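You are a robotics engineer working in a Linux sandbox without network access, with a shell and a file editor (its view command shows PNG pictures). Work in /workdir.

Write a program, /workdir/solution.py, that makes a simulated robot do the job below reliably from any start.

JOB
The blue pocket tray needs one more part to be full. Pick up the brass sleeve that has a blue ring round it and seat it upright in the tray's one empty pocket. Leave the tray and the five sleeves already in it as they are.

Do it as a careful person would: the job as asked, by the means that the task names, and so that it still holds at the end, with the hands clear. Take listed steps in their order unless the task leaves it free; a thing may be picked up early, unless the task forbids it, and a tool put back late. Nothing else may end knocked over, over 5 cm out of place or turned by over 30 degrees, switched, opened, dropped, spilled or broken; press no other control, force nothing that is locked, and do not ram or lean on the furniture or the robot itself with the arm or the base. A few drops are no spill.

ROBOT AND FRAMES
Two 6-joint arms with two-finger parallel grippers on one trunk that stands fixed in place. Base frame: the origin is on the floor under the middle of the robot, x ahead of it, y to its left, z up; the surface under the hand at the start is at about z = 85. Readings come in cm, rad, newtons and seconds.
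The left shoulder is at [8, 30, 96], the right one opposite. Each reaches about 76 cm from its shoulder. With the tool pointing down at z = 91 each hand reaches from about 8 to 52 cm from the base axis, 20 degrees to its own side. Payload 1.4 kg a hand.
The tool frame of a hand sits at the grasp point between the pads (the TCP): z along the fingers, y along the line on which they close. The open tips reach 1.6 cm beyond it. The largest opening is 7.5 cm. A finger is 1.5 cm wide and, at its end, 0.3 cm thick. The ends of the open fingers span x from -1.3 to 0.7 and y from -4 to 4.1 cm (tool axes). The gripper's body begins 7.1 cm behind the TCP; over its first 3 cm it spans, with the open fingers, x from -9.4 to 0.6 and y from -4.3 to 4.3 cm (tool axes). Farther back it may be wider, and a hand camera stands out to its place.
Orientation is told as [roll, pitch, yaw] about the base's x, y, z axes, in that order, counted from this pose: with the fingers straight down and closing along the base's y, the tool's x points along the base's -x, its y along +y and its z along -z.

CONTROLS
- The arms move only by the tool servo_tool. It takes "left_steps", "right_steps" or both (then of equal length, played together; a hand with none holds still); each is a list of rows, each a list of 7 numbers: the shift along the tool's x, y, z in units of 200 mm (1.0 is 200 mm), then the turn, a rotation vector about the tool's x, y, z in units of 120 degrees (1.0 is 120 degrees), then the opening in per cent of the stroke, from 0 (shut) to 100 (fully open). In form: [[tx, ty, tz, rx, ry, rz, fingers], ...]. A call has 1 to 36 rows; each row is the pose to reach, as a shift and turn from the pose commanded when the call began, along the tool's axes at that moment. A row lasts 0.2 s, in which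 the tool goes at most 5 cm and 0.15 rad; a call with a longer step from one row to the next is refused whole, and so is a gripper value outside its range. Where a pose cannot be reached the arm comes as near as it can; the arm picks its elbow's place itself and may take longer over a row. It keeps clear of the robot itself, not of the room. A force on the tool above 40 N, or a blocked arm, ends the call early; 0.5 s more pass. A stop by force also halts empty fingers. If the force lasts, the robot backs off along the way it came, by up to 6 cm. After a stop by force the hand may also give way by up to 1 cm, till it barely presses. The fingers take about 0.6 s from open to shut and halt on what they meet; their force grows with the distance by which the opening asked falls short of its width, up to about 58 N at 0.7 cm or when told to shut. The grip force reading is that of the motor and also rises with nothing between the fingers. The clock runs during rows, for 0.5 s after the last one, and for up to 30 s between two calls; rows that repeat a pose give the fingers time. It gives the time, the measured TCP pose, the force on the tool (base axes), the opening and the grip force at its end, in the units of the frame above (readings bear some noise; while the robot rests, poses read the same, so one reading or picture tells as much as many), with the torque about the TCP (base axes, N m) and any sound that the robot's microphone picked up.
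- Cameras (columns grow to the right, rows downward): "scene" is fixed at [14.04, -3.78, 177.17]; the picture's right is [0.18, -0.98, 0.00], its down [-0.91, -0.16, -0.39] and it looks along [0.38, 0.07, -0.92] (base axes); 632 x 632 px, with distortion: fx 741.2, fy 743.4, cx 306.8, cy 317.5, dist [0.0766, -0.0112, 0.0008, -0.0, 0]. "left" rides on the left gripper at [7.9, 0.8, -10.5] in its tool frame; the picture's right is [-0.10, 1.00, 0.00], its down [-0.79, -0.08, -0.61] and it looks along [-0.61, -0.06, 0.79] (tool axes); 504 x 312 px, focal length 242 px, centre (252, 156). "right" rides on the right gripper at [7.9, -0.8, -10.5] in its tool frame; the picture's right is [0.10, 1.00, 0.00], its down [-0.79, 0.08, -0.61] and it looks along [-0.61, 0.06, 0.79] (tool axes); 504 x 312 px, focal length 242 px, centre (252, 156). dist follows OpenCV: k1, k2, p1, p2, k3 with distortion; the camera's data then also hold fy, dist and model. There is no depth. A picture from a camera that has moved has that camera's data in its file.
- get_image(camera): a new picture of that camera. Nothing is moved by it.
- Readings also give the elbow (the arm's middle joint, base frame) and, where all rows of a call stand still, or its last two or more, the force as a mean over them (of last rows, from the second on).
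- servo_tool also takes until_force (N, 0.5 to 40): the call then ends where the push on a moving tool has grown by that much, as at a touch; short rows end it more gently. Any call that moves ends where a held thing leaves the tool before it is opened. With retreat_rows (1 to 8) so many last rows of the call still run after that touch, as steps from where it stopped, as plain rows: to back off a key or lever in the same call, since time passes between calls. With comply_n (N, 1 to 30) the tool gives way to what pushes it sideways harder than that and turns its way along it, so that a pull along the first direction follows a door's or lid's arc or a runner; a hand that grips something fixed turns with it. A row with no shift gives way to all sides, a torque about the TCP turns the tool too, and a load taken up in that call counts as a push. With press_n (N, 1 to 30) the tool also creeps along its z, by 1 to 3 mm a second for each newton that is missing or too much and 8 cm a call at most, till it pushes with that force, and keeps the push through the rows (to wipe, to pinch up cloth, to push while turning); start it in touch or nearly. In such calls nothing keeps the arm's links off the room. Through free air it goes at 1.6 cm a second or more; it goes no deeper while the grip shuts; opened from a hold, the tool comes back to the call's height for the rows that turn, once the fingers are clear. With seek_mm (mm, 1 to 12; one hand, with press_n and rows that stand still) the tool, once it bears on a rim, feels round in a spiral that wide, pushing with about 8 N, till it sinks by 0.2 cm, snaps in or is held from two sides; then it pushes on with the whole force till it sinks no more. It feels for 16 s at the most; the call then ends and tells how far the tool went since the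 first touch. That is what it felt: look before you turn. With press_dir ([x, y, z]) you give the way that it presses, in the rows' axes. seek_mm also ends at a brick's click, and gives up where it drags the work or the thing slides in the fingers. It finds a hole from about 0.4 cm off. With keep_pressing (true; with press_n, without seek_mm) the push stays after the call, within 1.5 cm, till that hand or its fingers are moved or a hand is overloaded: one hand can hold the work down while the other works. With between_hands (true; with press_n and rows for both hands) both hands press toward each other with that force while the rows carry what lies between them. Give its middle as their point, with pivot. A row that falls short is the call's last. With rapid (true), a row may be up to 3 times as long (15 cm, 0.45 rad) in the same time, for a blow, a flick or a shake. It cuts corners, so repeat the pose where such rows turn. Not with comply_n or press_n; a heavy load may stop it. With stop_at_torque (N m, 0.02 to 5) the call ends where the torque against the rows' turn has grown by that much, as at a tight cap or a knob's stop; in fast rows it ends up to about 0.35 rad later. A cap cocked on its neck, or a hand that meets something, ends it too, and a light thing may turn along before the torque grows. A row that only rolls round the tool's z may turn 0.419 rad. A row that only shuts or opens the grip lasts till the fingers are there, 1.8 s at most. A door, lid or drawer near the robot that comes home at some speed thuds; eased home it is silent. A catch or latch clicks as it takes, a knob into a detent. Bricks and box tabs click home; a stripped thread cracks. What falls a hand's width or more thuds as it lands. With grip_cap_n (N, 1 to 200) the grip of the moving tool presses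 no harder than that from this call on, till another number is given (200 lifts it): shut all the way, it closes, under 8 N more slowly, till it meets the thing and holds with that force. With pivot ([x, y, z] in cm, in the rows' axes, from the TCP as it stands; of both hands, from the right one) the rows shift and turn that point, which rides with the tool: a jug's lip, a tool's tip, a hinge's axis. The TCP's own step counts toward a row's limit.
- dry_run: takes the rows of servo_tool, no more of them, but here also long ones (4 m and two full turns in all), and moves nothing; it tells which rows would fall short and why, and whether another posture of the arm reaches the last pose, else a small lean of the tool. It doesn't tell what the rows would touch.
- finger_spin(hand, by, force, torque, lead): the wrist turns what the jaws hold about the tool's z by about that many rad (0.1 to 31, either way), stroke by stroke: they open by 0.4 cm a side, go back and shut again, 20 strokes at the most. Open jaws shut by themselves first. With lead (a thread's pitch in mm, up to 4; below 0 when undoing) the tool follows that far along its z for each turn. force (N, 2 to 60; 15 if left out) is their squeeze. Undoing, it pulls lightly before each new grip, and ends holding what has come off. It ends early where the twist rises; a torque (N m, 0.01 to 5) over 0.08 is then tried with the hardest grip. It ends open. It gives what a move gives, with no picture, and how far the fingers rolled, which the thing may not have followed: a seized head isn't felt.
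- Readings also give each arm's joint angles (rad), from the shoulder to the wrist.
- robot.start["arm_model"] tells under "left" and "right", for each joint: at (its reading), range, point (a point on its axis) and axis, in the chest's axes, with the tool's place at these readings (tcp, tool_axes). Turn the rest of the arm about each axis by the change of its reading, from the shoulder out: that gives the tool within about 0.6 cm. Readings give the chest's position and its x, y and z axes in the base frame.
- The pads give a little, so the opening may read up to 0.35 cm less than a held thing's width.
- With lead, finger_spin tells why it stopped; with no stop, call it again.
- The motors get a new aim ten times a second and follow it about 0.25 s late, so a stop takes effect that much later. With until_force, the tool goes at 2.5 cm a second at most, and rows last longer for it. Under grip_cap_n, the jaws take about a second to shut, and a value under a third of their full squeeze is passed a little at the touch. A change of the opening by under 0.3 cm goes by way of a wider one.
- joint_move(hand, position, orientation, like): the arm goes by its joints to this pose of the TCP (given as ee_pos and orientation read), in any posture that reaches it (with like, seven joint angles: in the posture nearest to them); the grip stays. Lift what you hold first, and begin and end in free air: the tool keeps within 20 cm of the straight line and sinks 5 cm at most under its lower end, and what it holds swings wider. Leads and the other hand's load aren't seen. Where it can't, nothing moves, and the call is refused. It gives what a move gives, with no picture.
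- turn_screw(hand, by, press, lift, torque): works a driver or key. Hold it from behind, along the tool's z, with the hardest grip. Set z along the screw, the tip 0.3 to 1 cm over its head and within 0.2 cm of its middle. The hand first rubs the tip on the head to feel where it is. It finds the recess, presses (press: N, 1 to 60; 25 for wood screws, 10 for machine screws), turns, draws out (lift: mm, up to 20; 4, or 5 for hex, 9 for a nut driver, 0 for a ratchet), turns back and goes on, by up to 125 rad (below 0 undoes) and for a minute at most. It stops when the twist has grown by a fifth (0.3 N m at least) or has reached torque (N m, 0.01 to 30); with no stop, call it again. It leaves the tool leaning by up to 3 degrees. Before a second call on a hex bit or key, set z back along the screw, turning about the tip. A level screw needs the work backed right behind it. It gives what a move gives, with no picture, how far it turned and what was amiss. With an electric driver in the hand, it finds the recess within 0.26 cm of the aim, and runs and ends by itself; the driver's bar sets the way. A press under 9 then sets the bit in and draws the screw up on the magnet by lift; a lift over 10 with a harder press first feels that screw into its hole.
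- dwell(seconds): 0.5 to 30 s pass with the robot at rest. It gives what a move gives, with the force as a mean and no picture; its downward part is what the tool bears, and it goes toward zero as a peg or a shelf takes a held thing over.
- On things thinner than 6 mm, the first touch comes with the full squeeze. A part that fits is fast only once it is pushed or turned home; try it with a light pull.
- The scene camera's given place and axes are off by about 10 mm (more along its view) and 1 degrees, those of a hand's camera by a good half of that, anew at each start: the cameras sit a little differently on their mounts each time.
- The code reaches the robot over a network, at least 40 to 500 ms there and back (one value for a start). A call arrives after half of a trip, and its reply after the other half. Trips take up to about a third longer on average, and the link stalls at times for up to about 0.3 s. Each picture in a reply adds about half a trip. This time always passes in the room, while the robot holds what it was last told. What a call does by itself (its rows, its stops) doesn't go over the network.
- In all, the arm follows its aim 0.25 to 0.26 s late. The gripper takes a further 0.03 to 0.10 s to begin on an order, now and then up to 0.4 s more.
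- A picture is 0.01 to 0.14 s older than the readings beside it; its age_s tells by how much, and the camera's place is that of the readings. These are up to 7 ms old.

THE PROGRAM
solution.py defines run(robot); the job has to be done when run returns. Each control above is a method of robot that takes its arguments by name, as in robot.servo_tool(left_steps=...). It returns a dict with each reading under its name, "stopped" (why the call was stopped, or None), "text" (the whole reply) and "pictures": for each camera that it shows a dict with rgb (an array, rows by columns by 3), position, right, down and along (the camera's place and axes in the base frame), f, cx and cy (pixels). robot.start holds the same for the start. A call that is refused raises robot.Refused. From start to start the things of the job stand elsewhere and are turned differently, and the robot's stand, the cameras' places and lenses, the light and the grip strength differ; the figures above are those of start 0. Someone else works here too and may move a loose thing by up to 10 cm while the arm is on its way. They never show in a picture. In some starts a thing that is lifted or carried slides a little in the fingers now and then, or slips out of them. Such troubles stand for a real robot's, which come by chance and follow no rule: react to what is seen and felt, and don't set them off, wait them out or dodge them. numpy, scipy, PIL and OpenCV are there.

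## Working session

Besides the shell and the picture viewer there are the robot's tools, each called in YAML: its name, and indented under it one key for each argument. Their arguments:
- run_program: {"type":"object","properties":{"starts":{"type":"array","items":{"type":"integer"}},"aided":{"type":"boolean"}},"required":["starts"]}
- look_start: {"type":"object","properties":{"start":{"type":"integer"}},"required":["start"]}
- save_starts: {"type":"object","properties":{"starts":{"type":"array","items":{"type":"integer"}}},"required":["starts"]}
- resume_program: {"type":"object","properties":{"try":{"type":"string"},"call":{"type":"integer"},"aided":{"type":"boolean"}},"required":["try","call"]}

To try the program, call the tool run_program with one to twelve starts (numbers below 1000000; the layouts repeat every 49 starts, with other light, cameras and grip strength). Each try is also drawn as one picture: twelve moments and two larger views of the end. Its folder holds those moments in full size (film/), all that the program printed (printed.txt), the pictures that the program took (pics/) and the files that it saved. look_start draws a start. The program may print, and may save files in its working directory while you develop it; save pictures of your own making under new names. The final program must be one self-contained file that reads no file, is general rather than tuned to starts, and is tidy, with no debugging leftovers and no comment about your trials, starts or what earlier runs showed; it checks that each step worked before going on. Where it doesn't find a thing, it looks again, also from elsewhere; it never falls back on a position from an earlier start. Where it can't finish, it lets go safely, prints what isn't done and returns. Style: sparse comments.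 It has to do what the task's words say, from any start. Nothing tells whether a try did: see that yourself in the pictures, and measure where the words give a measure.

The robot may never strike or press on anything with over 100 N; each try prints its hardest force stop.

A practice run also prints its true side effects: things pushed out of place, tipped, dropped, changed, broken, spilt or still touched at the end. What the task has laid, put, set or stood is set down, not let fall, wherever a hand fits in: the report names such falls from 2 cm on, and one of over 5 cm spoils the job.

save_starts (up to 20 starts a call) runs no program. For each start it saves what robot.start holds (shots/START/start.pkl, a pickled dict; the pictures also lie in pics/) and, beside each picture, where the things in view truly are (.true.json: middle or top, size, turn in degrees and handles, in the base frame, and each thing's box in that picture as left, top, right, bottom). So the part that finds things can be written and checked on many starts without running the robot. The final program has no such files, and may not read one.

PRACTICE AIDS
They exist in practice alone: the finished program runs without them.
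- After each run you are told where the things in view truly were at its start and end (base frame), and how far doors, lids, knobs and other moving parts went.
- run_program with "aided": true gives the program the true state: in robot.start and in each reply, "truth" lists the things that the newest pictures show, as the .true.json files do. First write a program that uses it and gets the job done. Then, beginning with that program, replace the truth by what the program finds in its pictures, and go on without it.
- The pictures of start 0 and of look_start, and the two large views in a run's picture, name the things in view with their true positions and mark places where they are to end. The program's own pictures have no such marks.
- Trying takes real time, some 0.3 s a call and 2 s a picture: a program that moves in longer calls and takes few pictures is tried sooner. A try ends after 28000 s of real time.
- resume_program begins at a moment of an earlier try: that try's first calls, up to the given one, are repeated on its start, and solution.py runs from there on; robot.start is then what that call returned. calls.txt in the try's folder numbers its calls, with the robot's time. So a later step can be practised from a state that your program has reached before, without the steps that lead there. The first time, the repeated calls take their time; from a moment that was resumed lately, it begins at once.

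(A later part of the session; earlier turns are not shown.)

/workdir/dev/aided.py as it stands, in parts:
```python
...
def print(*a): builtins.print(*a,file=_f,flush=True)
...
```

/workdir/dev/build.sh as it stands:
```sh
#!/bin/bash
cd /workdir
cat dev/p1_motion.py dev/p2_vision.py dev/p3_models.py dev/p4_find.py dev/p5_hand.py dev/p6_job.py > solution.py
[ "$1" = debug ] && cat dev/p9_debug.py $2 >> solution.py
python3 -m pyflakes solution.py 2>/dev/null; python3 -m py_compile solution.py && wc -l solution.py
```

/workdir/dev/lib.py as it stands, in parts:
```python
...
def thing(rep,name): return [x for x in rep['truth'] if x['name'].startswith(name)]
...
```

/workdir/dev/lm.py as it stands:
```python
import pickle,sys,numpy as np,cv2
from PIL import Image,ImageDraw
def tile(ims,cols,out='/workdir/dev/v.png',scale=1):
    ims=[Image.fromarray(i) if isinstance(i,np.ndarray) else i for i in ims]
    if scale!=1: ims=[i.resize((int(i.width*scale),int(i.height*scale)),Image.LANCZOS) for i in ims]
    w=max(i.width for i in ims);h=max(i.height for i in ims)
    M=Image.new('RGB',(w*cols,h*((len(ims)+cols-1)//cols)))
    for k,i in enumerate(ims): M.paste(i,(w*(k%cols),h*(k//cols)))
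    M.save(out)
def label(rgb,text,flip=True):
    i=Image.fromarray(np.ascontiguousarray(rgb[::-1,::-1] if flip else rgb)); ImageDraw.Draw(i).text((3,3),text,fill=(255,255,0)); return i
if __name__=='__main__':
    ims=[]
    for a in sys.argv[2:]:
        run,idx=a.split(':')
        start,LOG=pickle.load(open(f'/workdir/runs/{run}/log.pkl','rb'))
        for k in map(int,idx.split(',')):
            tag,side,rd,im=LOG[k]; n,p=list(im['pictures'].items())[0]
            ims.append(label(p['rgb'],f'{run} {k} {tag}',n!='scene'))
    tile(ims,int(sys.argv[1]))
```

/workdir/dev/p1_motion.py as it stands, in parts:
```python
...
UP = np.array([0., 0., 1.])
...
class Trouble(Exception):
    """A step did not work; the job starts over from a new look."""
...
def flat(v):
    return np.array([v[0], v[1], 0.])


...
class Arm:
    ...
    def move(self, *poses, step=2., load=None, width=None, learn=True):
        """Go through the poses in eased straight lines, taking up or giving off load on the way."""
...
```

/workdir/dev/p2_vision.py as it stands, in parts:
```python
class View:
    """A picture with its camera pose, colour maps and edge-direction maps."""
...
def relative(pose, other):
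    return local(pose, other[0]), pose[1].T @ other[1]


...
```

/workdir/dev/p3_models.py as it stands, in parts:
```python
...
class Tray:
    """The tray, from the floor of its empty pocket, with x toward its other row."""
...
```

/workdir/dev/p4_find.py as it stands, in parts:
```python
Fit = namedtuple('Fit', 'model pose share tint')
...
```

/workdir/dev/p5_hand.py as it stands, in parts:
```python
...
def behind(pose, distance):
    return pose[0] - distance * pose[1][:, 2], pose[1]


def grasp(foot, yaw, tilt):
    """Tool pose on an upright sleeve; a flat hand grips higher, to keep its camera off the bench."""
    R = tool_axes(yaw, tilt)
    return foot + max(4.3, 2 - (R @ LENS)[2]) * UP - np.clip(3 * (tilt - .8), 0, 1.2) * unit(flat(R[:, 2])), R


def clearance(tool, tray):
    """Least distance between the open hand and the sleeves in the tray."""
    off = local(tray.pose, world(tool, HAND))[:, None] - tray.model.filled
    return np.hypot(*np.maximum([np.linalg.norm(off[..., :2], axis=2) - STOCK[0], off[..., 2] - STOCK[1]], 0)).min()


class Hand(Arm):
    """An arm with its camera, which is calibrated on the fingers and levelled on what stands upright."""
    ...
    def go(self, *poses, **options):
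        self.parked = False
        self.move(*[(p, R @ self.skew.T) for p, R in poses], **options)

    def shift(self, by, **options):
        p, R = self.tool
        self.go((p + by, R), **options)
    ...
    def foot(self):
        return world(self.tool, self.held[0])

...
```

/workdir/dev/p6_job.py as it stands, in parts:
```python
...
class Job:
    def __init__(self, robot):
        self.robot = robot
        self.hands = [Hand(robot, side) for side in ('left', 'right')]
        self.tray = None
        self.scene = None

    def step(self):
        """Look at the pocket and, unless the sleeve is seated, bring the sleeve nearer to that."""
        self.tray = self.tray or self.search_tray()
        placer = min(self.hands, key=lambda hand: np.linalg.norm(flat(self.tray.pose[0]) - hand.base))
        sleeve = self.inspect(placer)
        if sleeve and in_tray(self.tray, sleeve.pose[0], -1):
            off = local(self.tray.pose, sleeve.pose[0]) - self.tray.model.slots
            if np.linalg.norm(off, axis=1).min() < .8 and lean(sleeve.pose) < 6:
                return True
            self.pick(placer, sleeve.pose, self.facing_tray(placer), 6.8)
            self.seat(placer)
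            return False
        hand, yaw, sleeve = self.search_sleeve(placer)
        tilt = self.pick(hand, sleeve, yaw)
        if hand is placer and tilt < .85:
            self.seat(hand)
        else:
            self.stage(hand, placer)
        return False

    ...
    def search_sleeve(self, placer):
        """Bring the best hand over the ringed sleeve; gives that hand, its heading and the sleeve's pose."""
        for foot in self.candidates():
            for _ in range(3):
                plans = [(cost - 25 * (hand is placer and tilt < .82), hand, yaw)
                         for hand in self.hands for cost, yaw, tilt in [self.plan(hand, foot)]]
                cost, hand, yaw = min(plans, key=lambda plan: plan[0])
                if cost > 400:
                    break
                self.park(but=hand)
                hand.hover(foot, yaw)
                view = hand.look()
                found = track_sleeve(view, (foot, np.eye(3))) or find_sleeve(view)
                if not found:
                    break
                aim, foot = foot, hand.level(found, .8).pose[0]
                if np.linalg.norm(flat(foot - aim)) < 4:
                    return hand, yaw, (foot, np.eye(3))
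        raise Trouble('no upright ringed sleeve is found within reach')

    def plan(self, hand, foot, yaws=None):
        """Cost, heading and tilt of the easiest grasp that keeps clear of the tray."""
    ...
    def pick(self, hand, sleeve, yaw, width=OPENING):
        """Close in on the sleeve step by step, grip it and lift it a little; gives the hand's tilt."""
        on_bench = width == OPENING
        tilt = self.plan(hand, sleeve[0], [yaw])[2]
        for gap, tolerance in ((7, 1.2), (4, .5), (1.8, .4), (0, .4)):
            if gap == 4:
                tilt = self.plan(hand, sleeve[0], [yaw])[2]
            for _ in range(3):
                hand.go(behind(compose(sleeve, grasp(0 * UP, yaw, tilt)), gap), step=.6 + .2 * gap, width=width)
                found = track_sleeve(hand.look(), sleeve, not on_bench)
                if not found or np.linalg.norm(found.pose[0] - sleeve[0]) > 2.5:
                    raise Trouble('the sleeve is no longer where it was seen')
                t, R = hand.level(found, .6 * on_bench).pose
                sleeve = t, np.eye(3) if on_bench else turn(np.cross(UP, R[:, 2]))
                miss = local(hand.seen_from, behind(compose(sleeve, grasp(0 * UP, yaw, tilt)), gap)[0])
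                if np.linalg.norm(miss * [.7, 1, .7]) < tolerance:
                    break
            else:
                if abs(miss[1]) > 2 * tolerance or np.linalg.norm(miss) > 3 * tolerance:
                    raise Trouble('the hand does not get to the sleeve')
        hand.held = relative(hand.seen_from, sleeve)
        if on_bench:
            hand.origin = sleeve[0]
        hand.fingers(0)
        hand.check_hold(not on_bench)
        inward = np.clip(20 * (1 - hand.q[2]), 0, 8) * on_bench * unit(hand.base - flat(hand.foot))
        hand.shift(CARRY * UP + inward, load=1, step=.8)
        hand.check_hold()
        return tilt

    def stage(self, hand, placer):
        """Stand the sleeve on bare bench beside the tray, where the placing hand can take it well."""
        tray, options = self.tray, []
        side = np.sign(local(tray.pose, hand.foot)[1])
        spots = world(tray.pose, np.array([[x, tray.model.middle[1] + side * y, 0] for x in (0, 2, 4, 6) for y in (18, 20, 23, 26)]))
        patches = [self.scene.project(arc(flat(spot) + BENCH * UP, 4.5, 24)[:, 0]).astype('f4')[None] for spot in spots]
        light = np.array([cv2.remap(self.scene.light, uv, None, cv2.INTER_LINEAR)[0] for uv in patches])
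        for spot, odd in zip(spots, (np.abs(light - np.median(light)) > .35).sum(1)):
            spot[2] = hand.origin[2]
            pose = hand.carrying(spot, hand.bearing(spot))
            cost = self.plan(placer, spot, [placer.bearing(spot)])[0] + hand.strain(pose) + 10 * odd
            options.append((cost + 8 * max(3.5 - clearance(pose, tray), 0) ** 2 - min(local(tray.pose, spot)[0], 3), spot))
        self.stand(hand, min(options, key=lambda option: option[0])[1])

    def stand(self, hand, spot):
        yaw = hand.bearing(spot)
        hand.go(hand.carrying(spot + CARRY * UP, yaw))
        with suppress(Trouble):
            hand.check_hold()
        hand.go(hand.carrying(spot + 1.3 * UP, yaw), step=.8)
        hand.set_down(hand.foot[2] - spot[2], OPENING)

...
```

View /workdir/runs/017_start517/film.png

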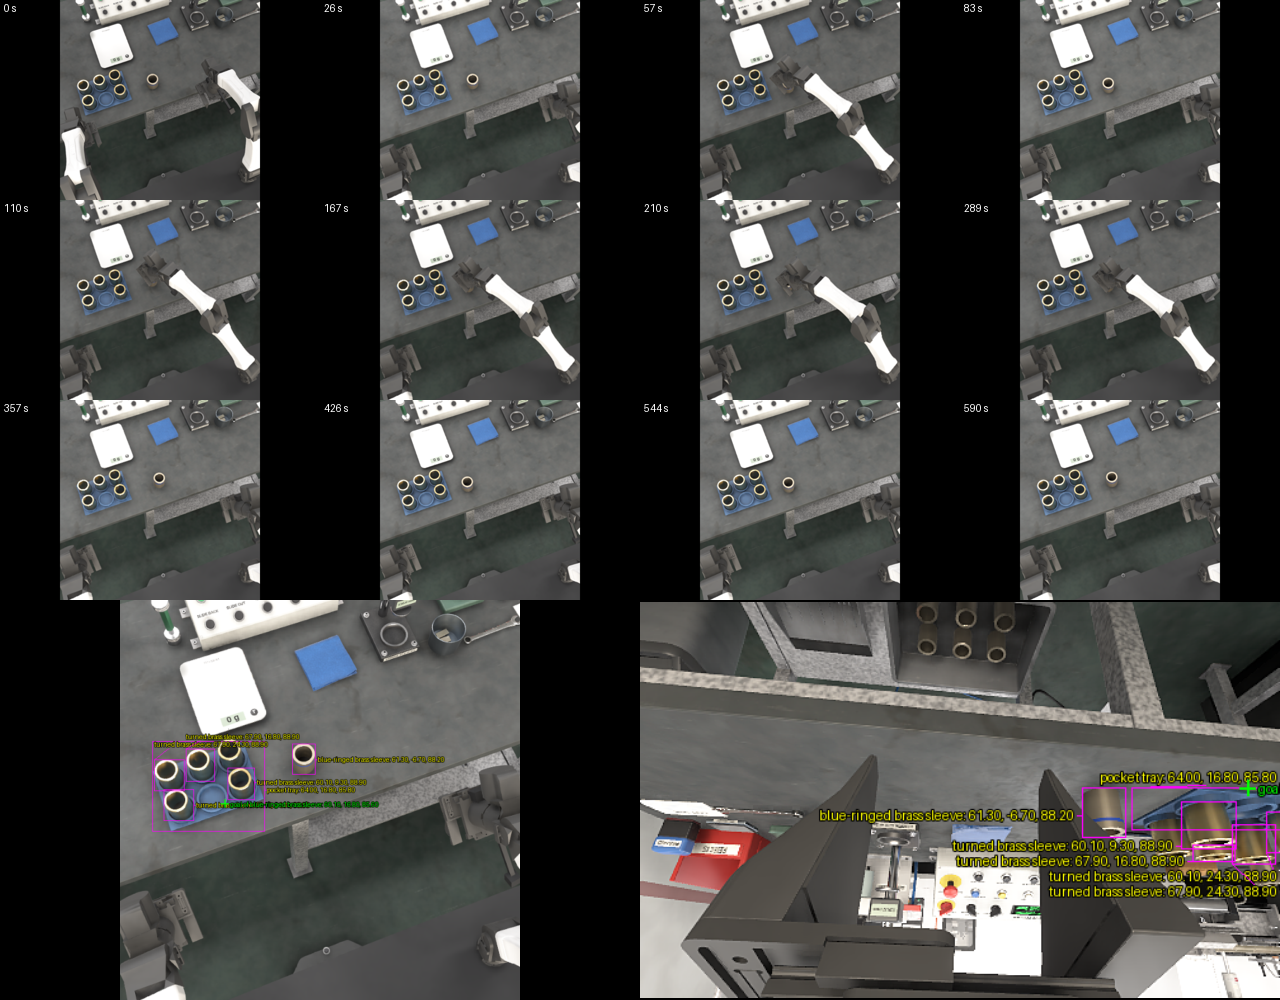

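```bash
cd /workdir; cat dev/t6.py; cat dev/lib.py; cat dev/show.py; cat dev/ev.py; ls runs/017_start517/pics | head; grep -n "off \|== " runs/017_start515/trace.txt | cut -c1-160
```

```text
exec(open('dev/lib.py').read())
import json
class R: pass
for n in range(49):
    s=pickle.load(open(f'shots/{n}/start.pkl','rb')); s['truth']=json.load(open(f'shots/{n}/pics/000_scene.true.json'))['things']
    r=R(); r.start=s; J=Job(r)
    pk=np.array(thing(s,'front middle')[0]['top']); foot=np.array(thing(s,'blue')[0]['centre'])-3.2*UP
    J.tray=Fit(Tray(0),(pk,np.eye(3)),1,1); t0=time.time(); o=''
    for h in J.hands:
        c,y,t=J.plan(h,foot); P=grasp(foot,y,t); o+=f' | {c:5.0f} yaw{np.degrees(y-h.bearing(foot)):4.0f} tilt {np.degrees(t):.0f} q3 {h.inverse(*P)[0][2]:.2f} room {min(clearance(behind(P,d),J.tray) for d in (0,3,6)):4.1f}'
    print(n,foot[:2],pk[:2],o,round(time.time()-t0,1))
import pickle,sys,glob,time,numpy as np
for _f in ('p1_motion','p2_vision','p3_models','p4_find','p5_hand','p6_job'): exec(open(f'/workdir/dev/{_f}.py').read())
sys.path.insert(0,'/workdir/dev')
from lm import tile,label
np.set_printoptions(precision=2,suppress=True,linewidth=200)
def toolpose(s,side): return np.array(s[side+'_ee_pos']),Rot.from_euler('xyz',s[side+'_orientation']).as_matrix()@DOWN
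def mount0(s,side):
    t,R=toolpose(s,side); p,A=camera_pose(s['pictures'][side]); return R.T@(p-t),R.T@A
def calib(start,side,pic):
    m=mount0(start,side); v=View(pic,m); g=(np.zeros(3),np.eye(3)); SP=np.diag([.7,.4,.7,.01,.01,.01])
    p=search(v,fingers_model,g,SP,(12,12,6,6,6,3,3,1.5)); p,q=refine(v,fingers_model,p,SP,g)
    return (local(p,m[0]),p[1].T@m[1]),q
def draw(v,rgb,items,k=2,flip=True,text=''):
    i=cv2.resize((255*(rgb/255.)**.7).astype('u1'),None,fx=k,fy=k,interpolation=cv2.INTER_CUBIC)
    for (model,pose),col in zip(items,((255,0,0),(0,255,0),(255,0,255),(0,255,255))*3):
        sh=model(local(pose,v.position))
        for u in v.project(sh.edges[:,0]@pose[1].T+pose[0]):
            x,y=np.round((u+.5)*k-.5).astype(int)
            if 0<=x<i.shape[1] and 0<=y<i.shape[0]: i[y:y+1+(k>1),x:x+1+(k>1)]=col if v.free[min(y//k,len(v.free)-1),x//k] else (90,90,0)
    return label(i,text,flip)
def thing(rep,name): return [x for x in rep['truth'] if x['name'].startswith(name)]
def fingers_of(tool,gap):
    F=np.vstack([FINGER,[[-6,3.75,-8],[1,5.8,-8]]])
    return [world(tool,(F-[0,(7.5-gap)/2,0])*[1,s,1]) for s in (1,-1)]
def hull_of(pose): return world(pose,np.vstack([arc(z*UP,RADIUS,24)[:,0] for z in (0,HEIGHT)]))
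exec(open('/workdir/dev/lib.py').read())
ims=[]
for a in sys.argv[2:]:
    run,idx=a.split(':'); start,LOG=pickle.load(open(glob.glob(f'/workdir/runs/{run}')[0]+'/log.pkl','rb'))
    for k in map(int,idx.split(',')):
        e=LOG[k]; F=[f for f in e['fits'] if f[2]]
        v=View(e['pic'],F[0][1] if F else None)
        ims.append(draw(v,e['pic']['rgb'],[(sleeve_model if f[2][3] is None else Tray(round(-f[2][3][1]/7.5)),f[2][0]) for f in F],1,e['cam']!='scene',f'{run} {k}'))
tile(ims,int(sys.argv[1]))
exec(open('/workdir/dev/lib.py').read())
import json
for d in sorted(sum([glob.glob(f'/workdir/runs/{a}*') for a in sys.argv[1:]],[])):
    start,LOG=pickle.load(open(d+'/log.pkl','rb')); n=int(d.split('start')[1])%49
    s={'truth':json.load(open(f'/workdir/shots/{n}/pics/000_scene.true.json'))['things']}
    c=np.array(thing(s,'blue')[0]['centre']); pk=np.array(thing(s,'front middle')[0]['top'])
    prev=None; out=[]; first=None; lastfree=None; trays=[]
    for k,e in enumerate(LOG):
        if e['cam']=='scene': continue
        trays+=[np.linalg.norm((f[2][0][0]-pk)[:2]) for f in e['fits'] if f[0]=='track_tray' and f[2]]
        F=[f for f in e['fits'] if 'sleeve' in f[0] and f[2]]
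        if not F: continue
        cam,pose=F[0][1],F[0][2][0]; gap=e['reading'][e['cam']+'_grip_width']
        if gap<6:
            if first is None and lastfree is not None: first=np.linalg.norm((lastfree-c)[:2])
            r=relative(cam,(world(pose,4.3*UP),pose[1]))
            if prev is not None:
                dt=np.linalg.norm(r[0]-prev[0]); da=np.degrees(np.linalg.norm(np.cross(r[1][:,2],prev[1][:,2])))
                if dt>.2 or da>1.5: out.append(f'#{k}:{dt:.2f}cm/{da:.1f}deg')
            prev=r
        else: prev=None; lastfree=pose[0]
    print(d[14:],'pick off %.1f'%(first or -1),'tray off %.1f'%max(trays,default=-1),out)
000_left.json
000_left.png
000_right.json
000_right.png
000_scene.json
000_scene.png
004_scene.json
004_scene.png
007_left.json
007_left.png
1:== step
6:== inspect left
13:== search_sleeve left
21:== pick right 0.28467137098620815
39:== stage right left
44:== set_down 0.8533901100490908 7.5
48:== step
49:== inspect left
57:== search_sleeve left
65:== pick left -0.5508212271808388
83:== seat left
91:      off [-0.02  0.27  8.49] held [ 2.21 -0.01  3.47] lean 1.0
96:      off [-0.08  0.2   4.54] held [ 2.19 -0.    3.49] lean 0.0
101:      off [-0.15 -0.09  1.77] held [2.21 0.02 3.49] lean 0.3
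106:      off [ 0.16 -0.35  0.97] held [ 2.3  -0.    3.46] lean 0.7
111:      off [-0.11  0.21  1.03] held [2.25 0.01 3.52] lean 0.7
116:      off [0.17 0.23 0.96] held [2.34 0.   3.43] lean 0.3
121:      off [-0.12 -0.08  1.5 ] held [2.29 0.01 3.48] lean 0.3
126:      off [-0.28 -0.13  1.64] held [2.29 0.01 3.48] lean 0.0
131:      off [-0.07  0.1   1.78] held [2.28 0.01 3.5 ] lean 0.2
136:      off [-0.06  0.15  1.79] held [2.29 0.01 3.51] lean 0.1
141:      off [-0.13 -0.1   1.76] held [2.28 0.01 3.49] lean 0.1
146:      off [-0.17 -0.13  0.99] held [ 2.35 -0.01  3.37] lean 0.8
151:      off [-0.28  0.01  1.51] held [ 2.4  -0.01  3.37] lean 1.3
156:      off [-0.01  0.1   0.57] held [ 2.36 -0.    3.22] lean 0.3
157:== set_down 0.5688935370780412 6.3
161:== step
162:== inspect left
```

```bash
cd /workdir; sed -n 83,160p runs/017_start515/trace.txt | grep -v "track_\|#" | cut -c1-170; python3 dev/t6.py
```

```text
== seat left
  mv l t114 [54.    1.04 99.22] tilt 37 err [-0.01 -0.24  0.14] rot 0.4 q3 0.76 w 5.38 L1 skew [-3.  3.  1.]
  mv l t118 [55.28 18.93 99.2 ] tilt 37 err [ 0.08  0.03 -0.33] rot 0.5 q3 1.24 w 5.38 L1 skew [-3.  3.  1.]
      off [-0.02  0.27  8.49] held [ 2.21 -0.01  3.47] lean 1.0
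  mv l t121 [55.39 18.64 94.91] tilt 38 err [-0.16 -0.04 -0.  ] rot 0.3 q3 1.42 w 5.38 L1 skew [-3.  3.  1.]
      off [-0.08  0.2   4.54] held [ 2.19 -0.    3.49] lean 0.0
  mv l t124 [55.24 18.38 92.08] tilt 37 err [-0.07 -0.14  0.01] rot 0.2 q3 1.51 w 5.38 L1 skew [-3.  3.  1.]
      off [-0.15 -0.09  1.77] held [2.21 0.02 3.49] lean 0.3
  mv l t127 [55.22 18.34 90.63] tilt 38 err [ 0.37 -0.01  0.68] rot 0.8 q3 1.53 w 5.38 L1 skew [-3.  3.  1.]
      off [ 0.16 -0.35  0.97] held [ 2.3  -0.    3.46] lean 0.7
  mv l t130 [55.2  18.71 92.04] tilt 39 err [ 0.07  0.14 -0.5 ] rot 0.6 q3 1.54 w 5.38 L1 skew [-3.  3.  1.]
      off [-0.11  0.21  1.03] held [2.25 0.01 3.52] lean 0.7
  mv l t132 [55.2  18.74 90.81] tilt 39 err [ 0.3  -0.12  0.61] rot 0.9 q3 1.57 w 5.38 L1 skew [-3.  3.  1.]
      off [0.17 0.23 0.96] held [2.34 0.   3.43] lean 0.3
  mv l t135 [55.15 18.38 92.18] tilt 40 err [-0.02 -0.11 -0.17] rot 0.3 q3 1.56 w 5.38 L1 skew [-3.  3.  1.]
      off [-0.12 -0.08  1.5 ] held [2.29 0.01 3.48] lean 0.3
  mv l t137 [55.05 18.38 92.21] tilt 39 err [ 0.    0.13 -0.05] rot 0.2 q3 1.57 w 5.38 L1 skew [-3.  3.  2.]
      off [-0.28 -0.13  1.64] held [2.29 0.01 3.48] lean 0.0
  mv l t139 [55.1  18.69 92.21] tilt 39 err [0.09 0.06 0.03] rot 0.2 q3 1.56 w 5.38 L1 skew [-3.  3.  2.]
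      off [-0.07  0.1   1.78] held [2.28 0.01 3.5 ] lean 0.2
  mv l t142 [55.09 18.66 92.17] tilt 39 err [ 0.08 -0.12  0.12] rot 0.2 q3 1.56 w 5.38 L1 skew [-3.  3.  1.]
      off [-0.06  0.15  1.79] held [2.29 0.01 3.51] lean 0.1
  mv l t144 [55.03 18.39 92.22] tilt 40 err [ 0.07 -0.11  0.02] rot 0.1 q3 1.56 w 5.38 L1 skew [-3.  3.  1.]
      off [-0.13 -0.1   1.76] held [2.28 0.01 3.49] lean 0.1
  mv l t147 [55.02 18.39 90.82] tilt 40 err [0.16 0.14 0.5 ] rot 0.8 q3 1.61 w 5.38 L1 skew [-3.  3.  2.]
      off [-0.17 -0.13  0.99] held [ 2.35 -0.01  3.37] lean 0.8
  mv l t150 [55.14 18.67 92.03] tilt 41 err [-0.05 -0.15 -0.02] rot 0.4 q3 1.60 w 5.38 L1 skew [-3.  3.  1.]
      off [-0.28  0.01  1.51] held [ 2.4  -0.01  3.37] lean 1.3
  mv l t152 [55.11 18.56 90.82] tilt 42 err [ 0.15 -0.04  0.04] rot 0.5 q3 1.66 w 5.35 L1 skew [-3.  3.  2.]
      off [-0.01  0.1   0.57] held [ 2.36 -0.    3.22] lean 0.3
== set_down 0.5688935370780412 6.3
  mv l t155 [55.26 18.52 89.69] tilt 42 err [ 0.26 -0.04  0.8 ] rot 1.0 q3 1.68 w 5.35 L1 skew [-3.  3.  2.]
  mv l t157 [55.52 18.48 90.39] tilt 43 err [-0.17 -0.08 -0.08] rot 0.5 q3 1.68 w 5.35 L0 skew [-3.  3.  2.]
  mv l t161 [53.84 18.26 95.13] tilt 43 err [ 0.12 -0.1  -0.18] rot 0.1 q3 1.63 w 6.35 L0 skew [-3.  3.  2.]
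0 [ 60.3 -18.5] [45. 15.]  |    37 yaw   0 tilt 68 q3 0.82 room  6.7 |     0 yaw   0 tilt 35 q3 1.18 room 18.7 0.1
1 [58.   3.7] [55.1 22.9]  |     5 yaw   0 tilt 35 q3 0.93 room  2.7 |     9 yaw   0 tilt 42 q3 0.87 room  5.2 0.0
2 [75.3 -0.8] [60.1 27.9]  |   124 yaw   0 tilt 72 q3 0.58 room  7.5 |    72 yaw   0 tilt 72 q3 0.58 room 15.8 0.2
3 [64.9  2.4] [55.1 20.1]  |    31 yaw  26 tilt 54 q3 0.88 room  2.7 |    21 yaw   0 tilt 54 q3 0.83 room  3.7 0.1
4 [ 57.9 -19.8] [55.1 15.4]  |    33 yaw   0 tilt 68 q3 0.93 room 12.3 |     0 yaw   0 tilt 35 q3 1.37 room 20.3 0.1
5 [ 66.9 -11.7] [51.9 15. ]  |    48 yaw  11 tilt 72 q3 0.74 room  6.1 |    12 yaw   0 tilt 46 q3 0.87 room 12.4 0.1
6 [67.8 -2.8] [55.1 21.9]  |    27 yaw   0 tilt 61 q3 0.87 room  3.6 |    22 yaw   0 tilt 57 q3 0.98 room 11.2 0.1
7 [66.9 -0.5] [60.1 24.5]  |    22 yaw   0 tilt 57 q3 0.91 room  5.5 |    22 yaw   0 tilt 57 q3 0.96 room 11.0 0.1
8 [ 53.1 -13.3] [55.1 19.6]  |    14 yaw   0 tilt 46 q3 0.82 room 13.8 |     0 yaw   0 tilt 35 q3 1.56 room 18.7 0.0
9 [46.9  4.8] [50.1 29.9]  |     0 yaw   0 tilt 35 q3 1.66 room  8.6 |     0 yaw   0 tilt 35 q3 1.32 room 11.6 0.0
10 [61.1 -2.3] [51.5 20. ]  |    18 yaw  11 tilt 50 q3 0.99 room  5.0 |     8 yaw   0 tilt 42 q3 0.91 room  8.1 0.1
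11 [60.8 -3.4] [60.1 21.2]  |    15 yaw   0 tilt 50 q3 0.99 room  6.4 |     7 yaw   0 tilt 42 q3 0.99 room 10.3 0.0
12 [56.3  4.7] [55.1 28.8]  |     0 yaw   0 tilt 35 q3 1.12 room  7.1 |     7 yaw   0 tilt 42 q3 0.97 room  9.8 0.0
13 [66.   0.6] [55.1 30.3]  |    19 yaw   0 tilt 54 q3 0.88 room  9.5 |    22 yaw   0 tilt 57 q3 0.99 room 15.8 0.1
14 [52.7  7.2] [55.1 29.3]  |     0 yaw   0 tilt 35 q3 1.43 room  5.9 |     4 yaw   0 tilt 39 q3 0.95 room  8.4 0.0
15 [ 48.1 -13.8] [41.5 15. ]  |     7 yaw   0 tilt 39 q3 0.83 room  6.0 |     0 yaw   0 tilt 35 q3 1.82 room 14.5 0.0
16 [ 71.8 -11.4] [56.5 15. ]  |   291 yaw   0 tilt 72 q3 0.58 room  2.4 |    23 yaw   0 tilt 57 q3 0.88 room 12.3 0.2
17 [ 61.2 -11.3] [55.1 14.7]  |    26 yaw   0 tilt 61 q3 0.98 room  4.7 |     0 yaw   0 tilt 35 q3 0.93 room 11.8 0.1
18 [65.9 -3.1] [55.1 22.2]  |    23 yaw   0 tilt 57 q3 0.87 room  4.7 |    18 yaw   0 tilt 50 q3 0.82 room 11.3 0.1
19 [66.8  2. ] [60.1 19.8]  |    52 yaw  26 tilt 57 q3 0.83 room  1.9 |    25 yaw   0 tilt 57 q3 0.84 room  3.9 0.1
20 [58.7  3.2] [55.1 31. ]  |     3 yaw   0 tilt 35 q3 0.83 room 10.6 |    10 yaw   0 tilt 42 q3 0.84 room 13.8 0.0
21 [61.2 -1.5] [55.1 27. ]  |    12 yaw   0 tilt 46 q3 0.87 room  9.5 |     9 yaw   0 tilt 42 q3 0.86 room 14.3 0.0
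22 [51.9 -3.1] [55.1 24.2]  |     0 yaw   0 tilt 35 q3 1.09 room 10.5 |     0 yaw   0 tilt 35 q3 1.35 room 13.4 0.0
23 [69.9 -5.3] [55.1 21.6]  |    37 yaw   0 tilt 72 q3 0.90 room  4.2 |    24 yaw   0 tilt 57 q3 0.87 room 13.6 0.2
24 [ 52.3 -15.5] [52.1 15. ]  |    15 yaw   0 tilt 50 q3 0.91 room 10.4 |     0 yaw   0 tilt 35 q3 1.64 room 16.2 0.0
25 [ 59.  -15.1] [55.1 18.8]  |    26 yaw   0 tilt 61 q3 0.91 room 11.9 |     0 yaw   0 tilt 35 q3 1.22 room 19.4 0.1
26 [76.1  6.6] [55.1 34. ]  |    42 yaw   0 tilt 72 q3 0.79 room  7.6 |   394 yaw   0 tilt 72 q3 0.58 room 15.9 0.3
27 [60.1 -6.7] [60.1 16.8]  |    16 yaw   0 tilt 50 q3 0.86 room  5.4 |     2 yaw   0 tilt 35 q3 0.85 room  9.2 0.0
28 [52.3  7.7] [50.1 25.6]  |    13 yaw  26 tilt 35 q3 1.40 room  2.6 |     4 yaw   0 tilt 39 q3 0.95 room  3.8 0.0
29 [56.2 11.1] [55.1 34. ]  |     0 yaw   0 tilt 35 q3 1.32 room  6.1 |    15 yaw   0 tilt 50 q3 0.92 room  8.8 0.0
30 [64.6  1.5] [55.1 30. ]  |    16 yaw   0 tilt 50 q3 0.88 room  9.0 |    19 yaw   0 tilt 54 q3 0.91 room 14.4 0.1
31 [55.9 -7.4] [50.1 27.8]  |    11 yaw   0 tilt 42 q3 0.82 room 13.8 |     0 yaw   0 tilt 35 q3 1.24 room 21.0 0.0
32 [58.  -7.5] [50.1 25. ]  |    15 yaw   0 tilt 50 q3 1.00 room 10.2 |     0 yaw   0 tilt 35 q3 1.09 room 18.2 0.0
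33 [51.8  4.4] [55.1 30.3]  |     0 yaw   0 tilt 35 q3 1.40 room  9.5 |     0 yaw   0 tilt 35 q3 1.03 room 12.3 0.0
34 [ 70.6 -15.4] [55.1 18.8]  |   383 yaw   0 tilt 72 q3 0.58 room  8.8 |    18 yaw   0 tilt 54 q3 0.95 room 19.6 0.2
35 [76.1  1.8] [60.1 26.9]  |   100 yaw   0 tilt 72 q3 0.58 room  4.6 |   217 yaw   0 tilt 72 q3 0.58 room 12.6 0.2
36 [44.6  3.1] [50.1 20. ]  |     0 yaw   0 tilt 35 q3 1.72 room  3.6 |     0 yaw   0 tilt 35 q3 1.50 room  5.9 0.0
37 [49.5  6.5] [55.1 27.2]  |     0 yaw   0 tilt 35 q3 1.59 room  6.5 |     0 yaw   0 tilt 35 q3 1.07 room  8.8 0.0
38 [ 70. -14.] [60.1 11.6]  |   274 yaw   0 tilt 72 q3 0.58 room  3.6 |    18 yaw   0 tilt 54 q3 0.98 room 11.5 0.2
39 [49.7  3. ] [50.1 22.6]  |     3 yaw  11 tilt 35 q3 1.46 room  3.4 |     0 yaw   0 tilt 35 q3 1.24 room  5.5 0.0
40 [77. -9.] [55.1 16.4]  |   562 yaw   0 tilt 72 q3 0.58 room  3.2 |    43 yaw   0 tilt 72 q3 0.77 room 12.7 0.3
41 [58.4  5.4] [55.1 29.9]  |     0 yaw   0 tilt 35 q3 0.96 room  7.6 |    11 yaw   0 tilt 46 q3 0.91 room 10.5 0.0
42 [50.6 11.6] [55.1 33.7]  |     0 yaw   0 tilt 35 q3 1.65 room  7.3 |     7 yaw   0 tilt 42 q3 0.98 room  9.4 0.0
43 [67.5 -5.9] [60.1 24. ]  |    31 yaw   0 tilt 65 q3 0.87 room  8.7 |    18 yaw   0 tilt 54 q3 0.97 room 15.7 0.1
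44 [ 64.4 -10.9] [53.5 15. ]  |    32 yaw   0 tilt 65 q3 0.86 room  3.2 |     7 yaw   0 tilt 42 q3 0.93 room 11.9 0.1
45 [ 63.3 -20.4] [55.1 15.2]  |   161 yaw   0 tilt 72 q3 0.58 room 10.4 |     0 yaw   0 tilt 35 q3 0.95 room 20.7 0.1
46 [ 71.9 -11.2] [56.4 20. ]  |   278 yaw   0 tilt 72 q3 0.58 room  7.1 |    24 yaw   0 tilt 57 q3 0.86 room 17.1 0.2
47 [59.   3.3] [55.1 33.8]  |     4 yaw   0 tilt 39 q3 0.98 room 12.9 |    11 yaw   0 tilt 46 q3 0.98 room 16.5 0.0
48 [46.7 -3.1] [50.1 27.6]  |     0 yaw   0 tilt 35 q3 1.40 room 13.5 |     0 yaw   0 tilt 35 q3 1.62 room 16.9 0.0
```

```bash
cd /workdir; cp -r dev /tmp/dev_v2; python3 - <<'E'
import re
p='dev/p6_job.py'; s=open(p).read()
s=s.replace("""        self.scene = None

""","""        self.scene = None
        self.stagings = 0

    @property
    def flattest(self):
        \"\"\"Largest tilt at which to seat the sleeve; it grows when standing it nearer has not helped.\"\"\"
        return .85 + .13 * self.stagings

""",1)
s=s.replace("if hand is placer and tilt < .85:","if hand is placer and tilt < self.flattest:")
s=s.replace("""                plans = [(cost - 25 * (hand is placer and tilt < .82), hand, yaw)
""","""                bonus = 25 * (1 + self.stagings)
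                plans = [(cost - bonus * (hand is placer and tilt < self.flattest - .03), hand, yaw)
""")
s=s.replace("""        self.stand(hand, min(options, key=lambda option: option[0])[1])
""","""        self.stand(hand, min(options, key=lambda option: option[0])[1])
        self.stagings += 1
""")
s=s.replace("""        if on_bench:
            hand.origin = sleeve[0]
""","""        if on_bench or hand.origin is None:
            hand.origin = sleeve[0]
""")
open(p,'w').write(s)
p='dev/p5_hand.py'; s=open(p).read()
s=s.replace("""        self.move(*[(p, R @ self.skew.T) for p, R in poses], **options)
""","""        self.move(*[(p, R @ self.skew.T) for p, R in poses], **options)
        if self.held is not None and not self.holding:
            raise Trouble('the sleeve has slipped out of the fingers')
""")
open(p,'w').write(s)
E
cat > dev/t9.py <<'E'
exec(open('dev/lib.py').read())
import json
class R: pass
rng=np.random.default_rng(0)
for n in range(49):
    s=pickle.load(open(f'shots/{n}/start.pkl','rb')); s['truth']=json.load(open(f'shots/{n}/pics/000_scene.true.json'))['things']
    r=R(); r.start=s; J=Job(r)
    pk=np.array(thing(s,'front middle')[0]['top']); foot=np.array(thing(s,'blue')[0]['centre'])-3.2*UP
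    J.tray=Fit(Tray(0),(pk,np.eye(3)),1,1); J.scene=View(s['pictures']['scene']); J.scene.light*=0
    placer=min(J.hands,key=lambda h: np.linalg.norm(flat(pk)-h.base)); o=''
    for it in range(5):
        bonus=25*(1+J.stagings)
        plans=[(cost-bonus*(hand is placer and tilt<J.flattest-.03),hand,yaw,tilt) for hand in J.hands for cost,yaw,tilt in [J.plan(hand,foot)]]
        cost,hand,yaw,tilt=min(plans,key=lambda p:p[0]); P=grasp(foot,yaw,tilt)
        o+=f' | {hand.side[0]} {foot[:2].round(0)} c{cost:.0f} t{np.degrees(tilt):.0f} room {min(clearance(behind(P,d),J.tray) for d in (0,3,6)):.1f}'
        if hand is placer and tilt<J.flattest: break
        Hand.tool=property(lambda s:P); hand.held=relative(P,(foot,np.eye(3))); hand.origin=foot
        got=[]; J.stand=lambda h,spot: got.append(spot); J.stage(hand,placer); foot=got[0]+flat(rng.normal(0,.7,3))
    if it: print(n,pk[:2],o)
E
python3 dev/t9.py
```

```text
0 [45. 15.]  | r [ 60. -18.] c0 t35 room 18.7 | l [49. -8.] c-50 t35 room 3.4
2 [60.1 27.9]  | r [75. -1.] c72 t72 room 15.8 | l [60.  8.] c-49 t35 room 3.8
3 [55.1 20.1]  | r [65.  2.] c21 t54 room 3.7 | l [56.  1.] c-43 t35 room 2.8
4 [55.1 15.4]  | r [ 58. -20.] c0 t35 room 20.3 | l [54. -5.] c-46 t39 room 3.4
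5 [51.9 15. ]  | r [ 67. -12.] c12 t46 room 12.4 | l [50. -5.] c-50 t35 room 3.4
6 [55.1 21.9]  | r [68. -3.] c22 t57 room 11.2 | l [57.  2.] c-50 t35 room 3.5
7 [60.1 24.5]  | r [67. -0.] c22 t57 room 11.0 | l [60.  5.] c-43 t39 room 3.3
10 [51.5 20. ]  | r [61. -2.] c8 t42 room 8.1 | l [54. -3.] c-48 t35 room 5.8
11 [60.1 21.2]  | r [61. -3.] c7 t42 room 10.3 | l [61. -2.] c-39 t46 room 5.3
13 [55.1 30.3]  | l [66.  1.] c19 t54 room 9.5 | l [58.  7.] c-50 t35 room 6.6
16 [56.5 15. ]  | r [ 72. -11.] c23 t57 room 12.3 | l [56. -8.] c-39 t46 room 5.3
17 [55.1 14.7]  | r [ 61. -11.] c0 t35 room 11.8 | l [55. -5.] c-39 t39 room 2.7
18 [55.1 22.2]  | r [66. -3.] c18 t50 room 11.3 | l [57.  2.] c-50 t35 room 3.3
19 [60.1 19.8]  | r [67.  2.] c25 t57 room 3.9 | l [61. -4.] c-35 t50 room 5.6
23 [55.1 21.6]  | r [70. -5.] c24 t57 room 13.6 | l [58.  2.] c-45 t35 room 3.0
24 [52.1 15. ]  | r [ 52. -16.] c0 t35 room 16.2 | l [52. -4.] c-43 t35 room 3.5
25 [55.1 18.8]  | r [ 59. -15.] c0 t35 room 19.4 | l [56. -0.] c-39 t39 room 3.5
26 [55.1 34. ]  | l [76.  7.] c42 t72 room 7.6 | l [58.  8.] c-50 t35 room 9.1
27 [60.1 16.8]  | r [60. -7.] c2 t35 room 9.2 | l [59. -6.] c-35 t50 room 5.0
30 [55.1 30. ]  | l [65.  2.] c16 t50 room 9.0 | l [60.  6.] c-49 t35 room 7.2
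32 [50.1 25. ]  | r [58. -8.] c0 t35 room 18.2 | l [54. -2.] c-50 t35 room 8.4
34 [55.1 18.8]  | r [ 71. -15.] c18 t54 room 19.6 | l [55. -1.] c-47 t35 room 2.9
35 [60.1 26.9]  | l [76.  2.] c100 t72 room 4.6 | l [61.  8.] c-42 t39 room 3.1
38 [60.1 11.6]  | r [ 70. -14.] c18 t54 room 11.5 | l [ 59. -11.] c-30 t54 room 5.0
40 [55.1 16.4]  | r [77. -9.] c43 t72 room 12.7 | l [56. -4.] c-45 t39 room 3.3
43 [60.1 24. ]  | r [68. -6.] c18 t54 room 15.7 | l [59.  4.] c-46 t39 room 3.8
44 [53.5 15. ]  | r [ 64. -11.] c7 t42 room 11.9 | l [54. -4.] c-39 t39 room 3.2
45 [55.1 15.2]  | r [ 63. -20.] c0 t35 room 20.7 | l [55. -5.] c-45 t39 room 3.1
46 [56.4 20. ]  | r [ 72. -11.] c24 t57 room 17.1 | l [56.  0.] c-47 t35 room 3.6
```

```bash
cd /workdir; dev/build.sh debug
```

```text
1022 solution.py
```

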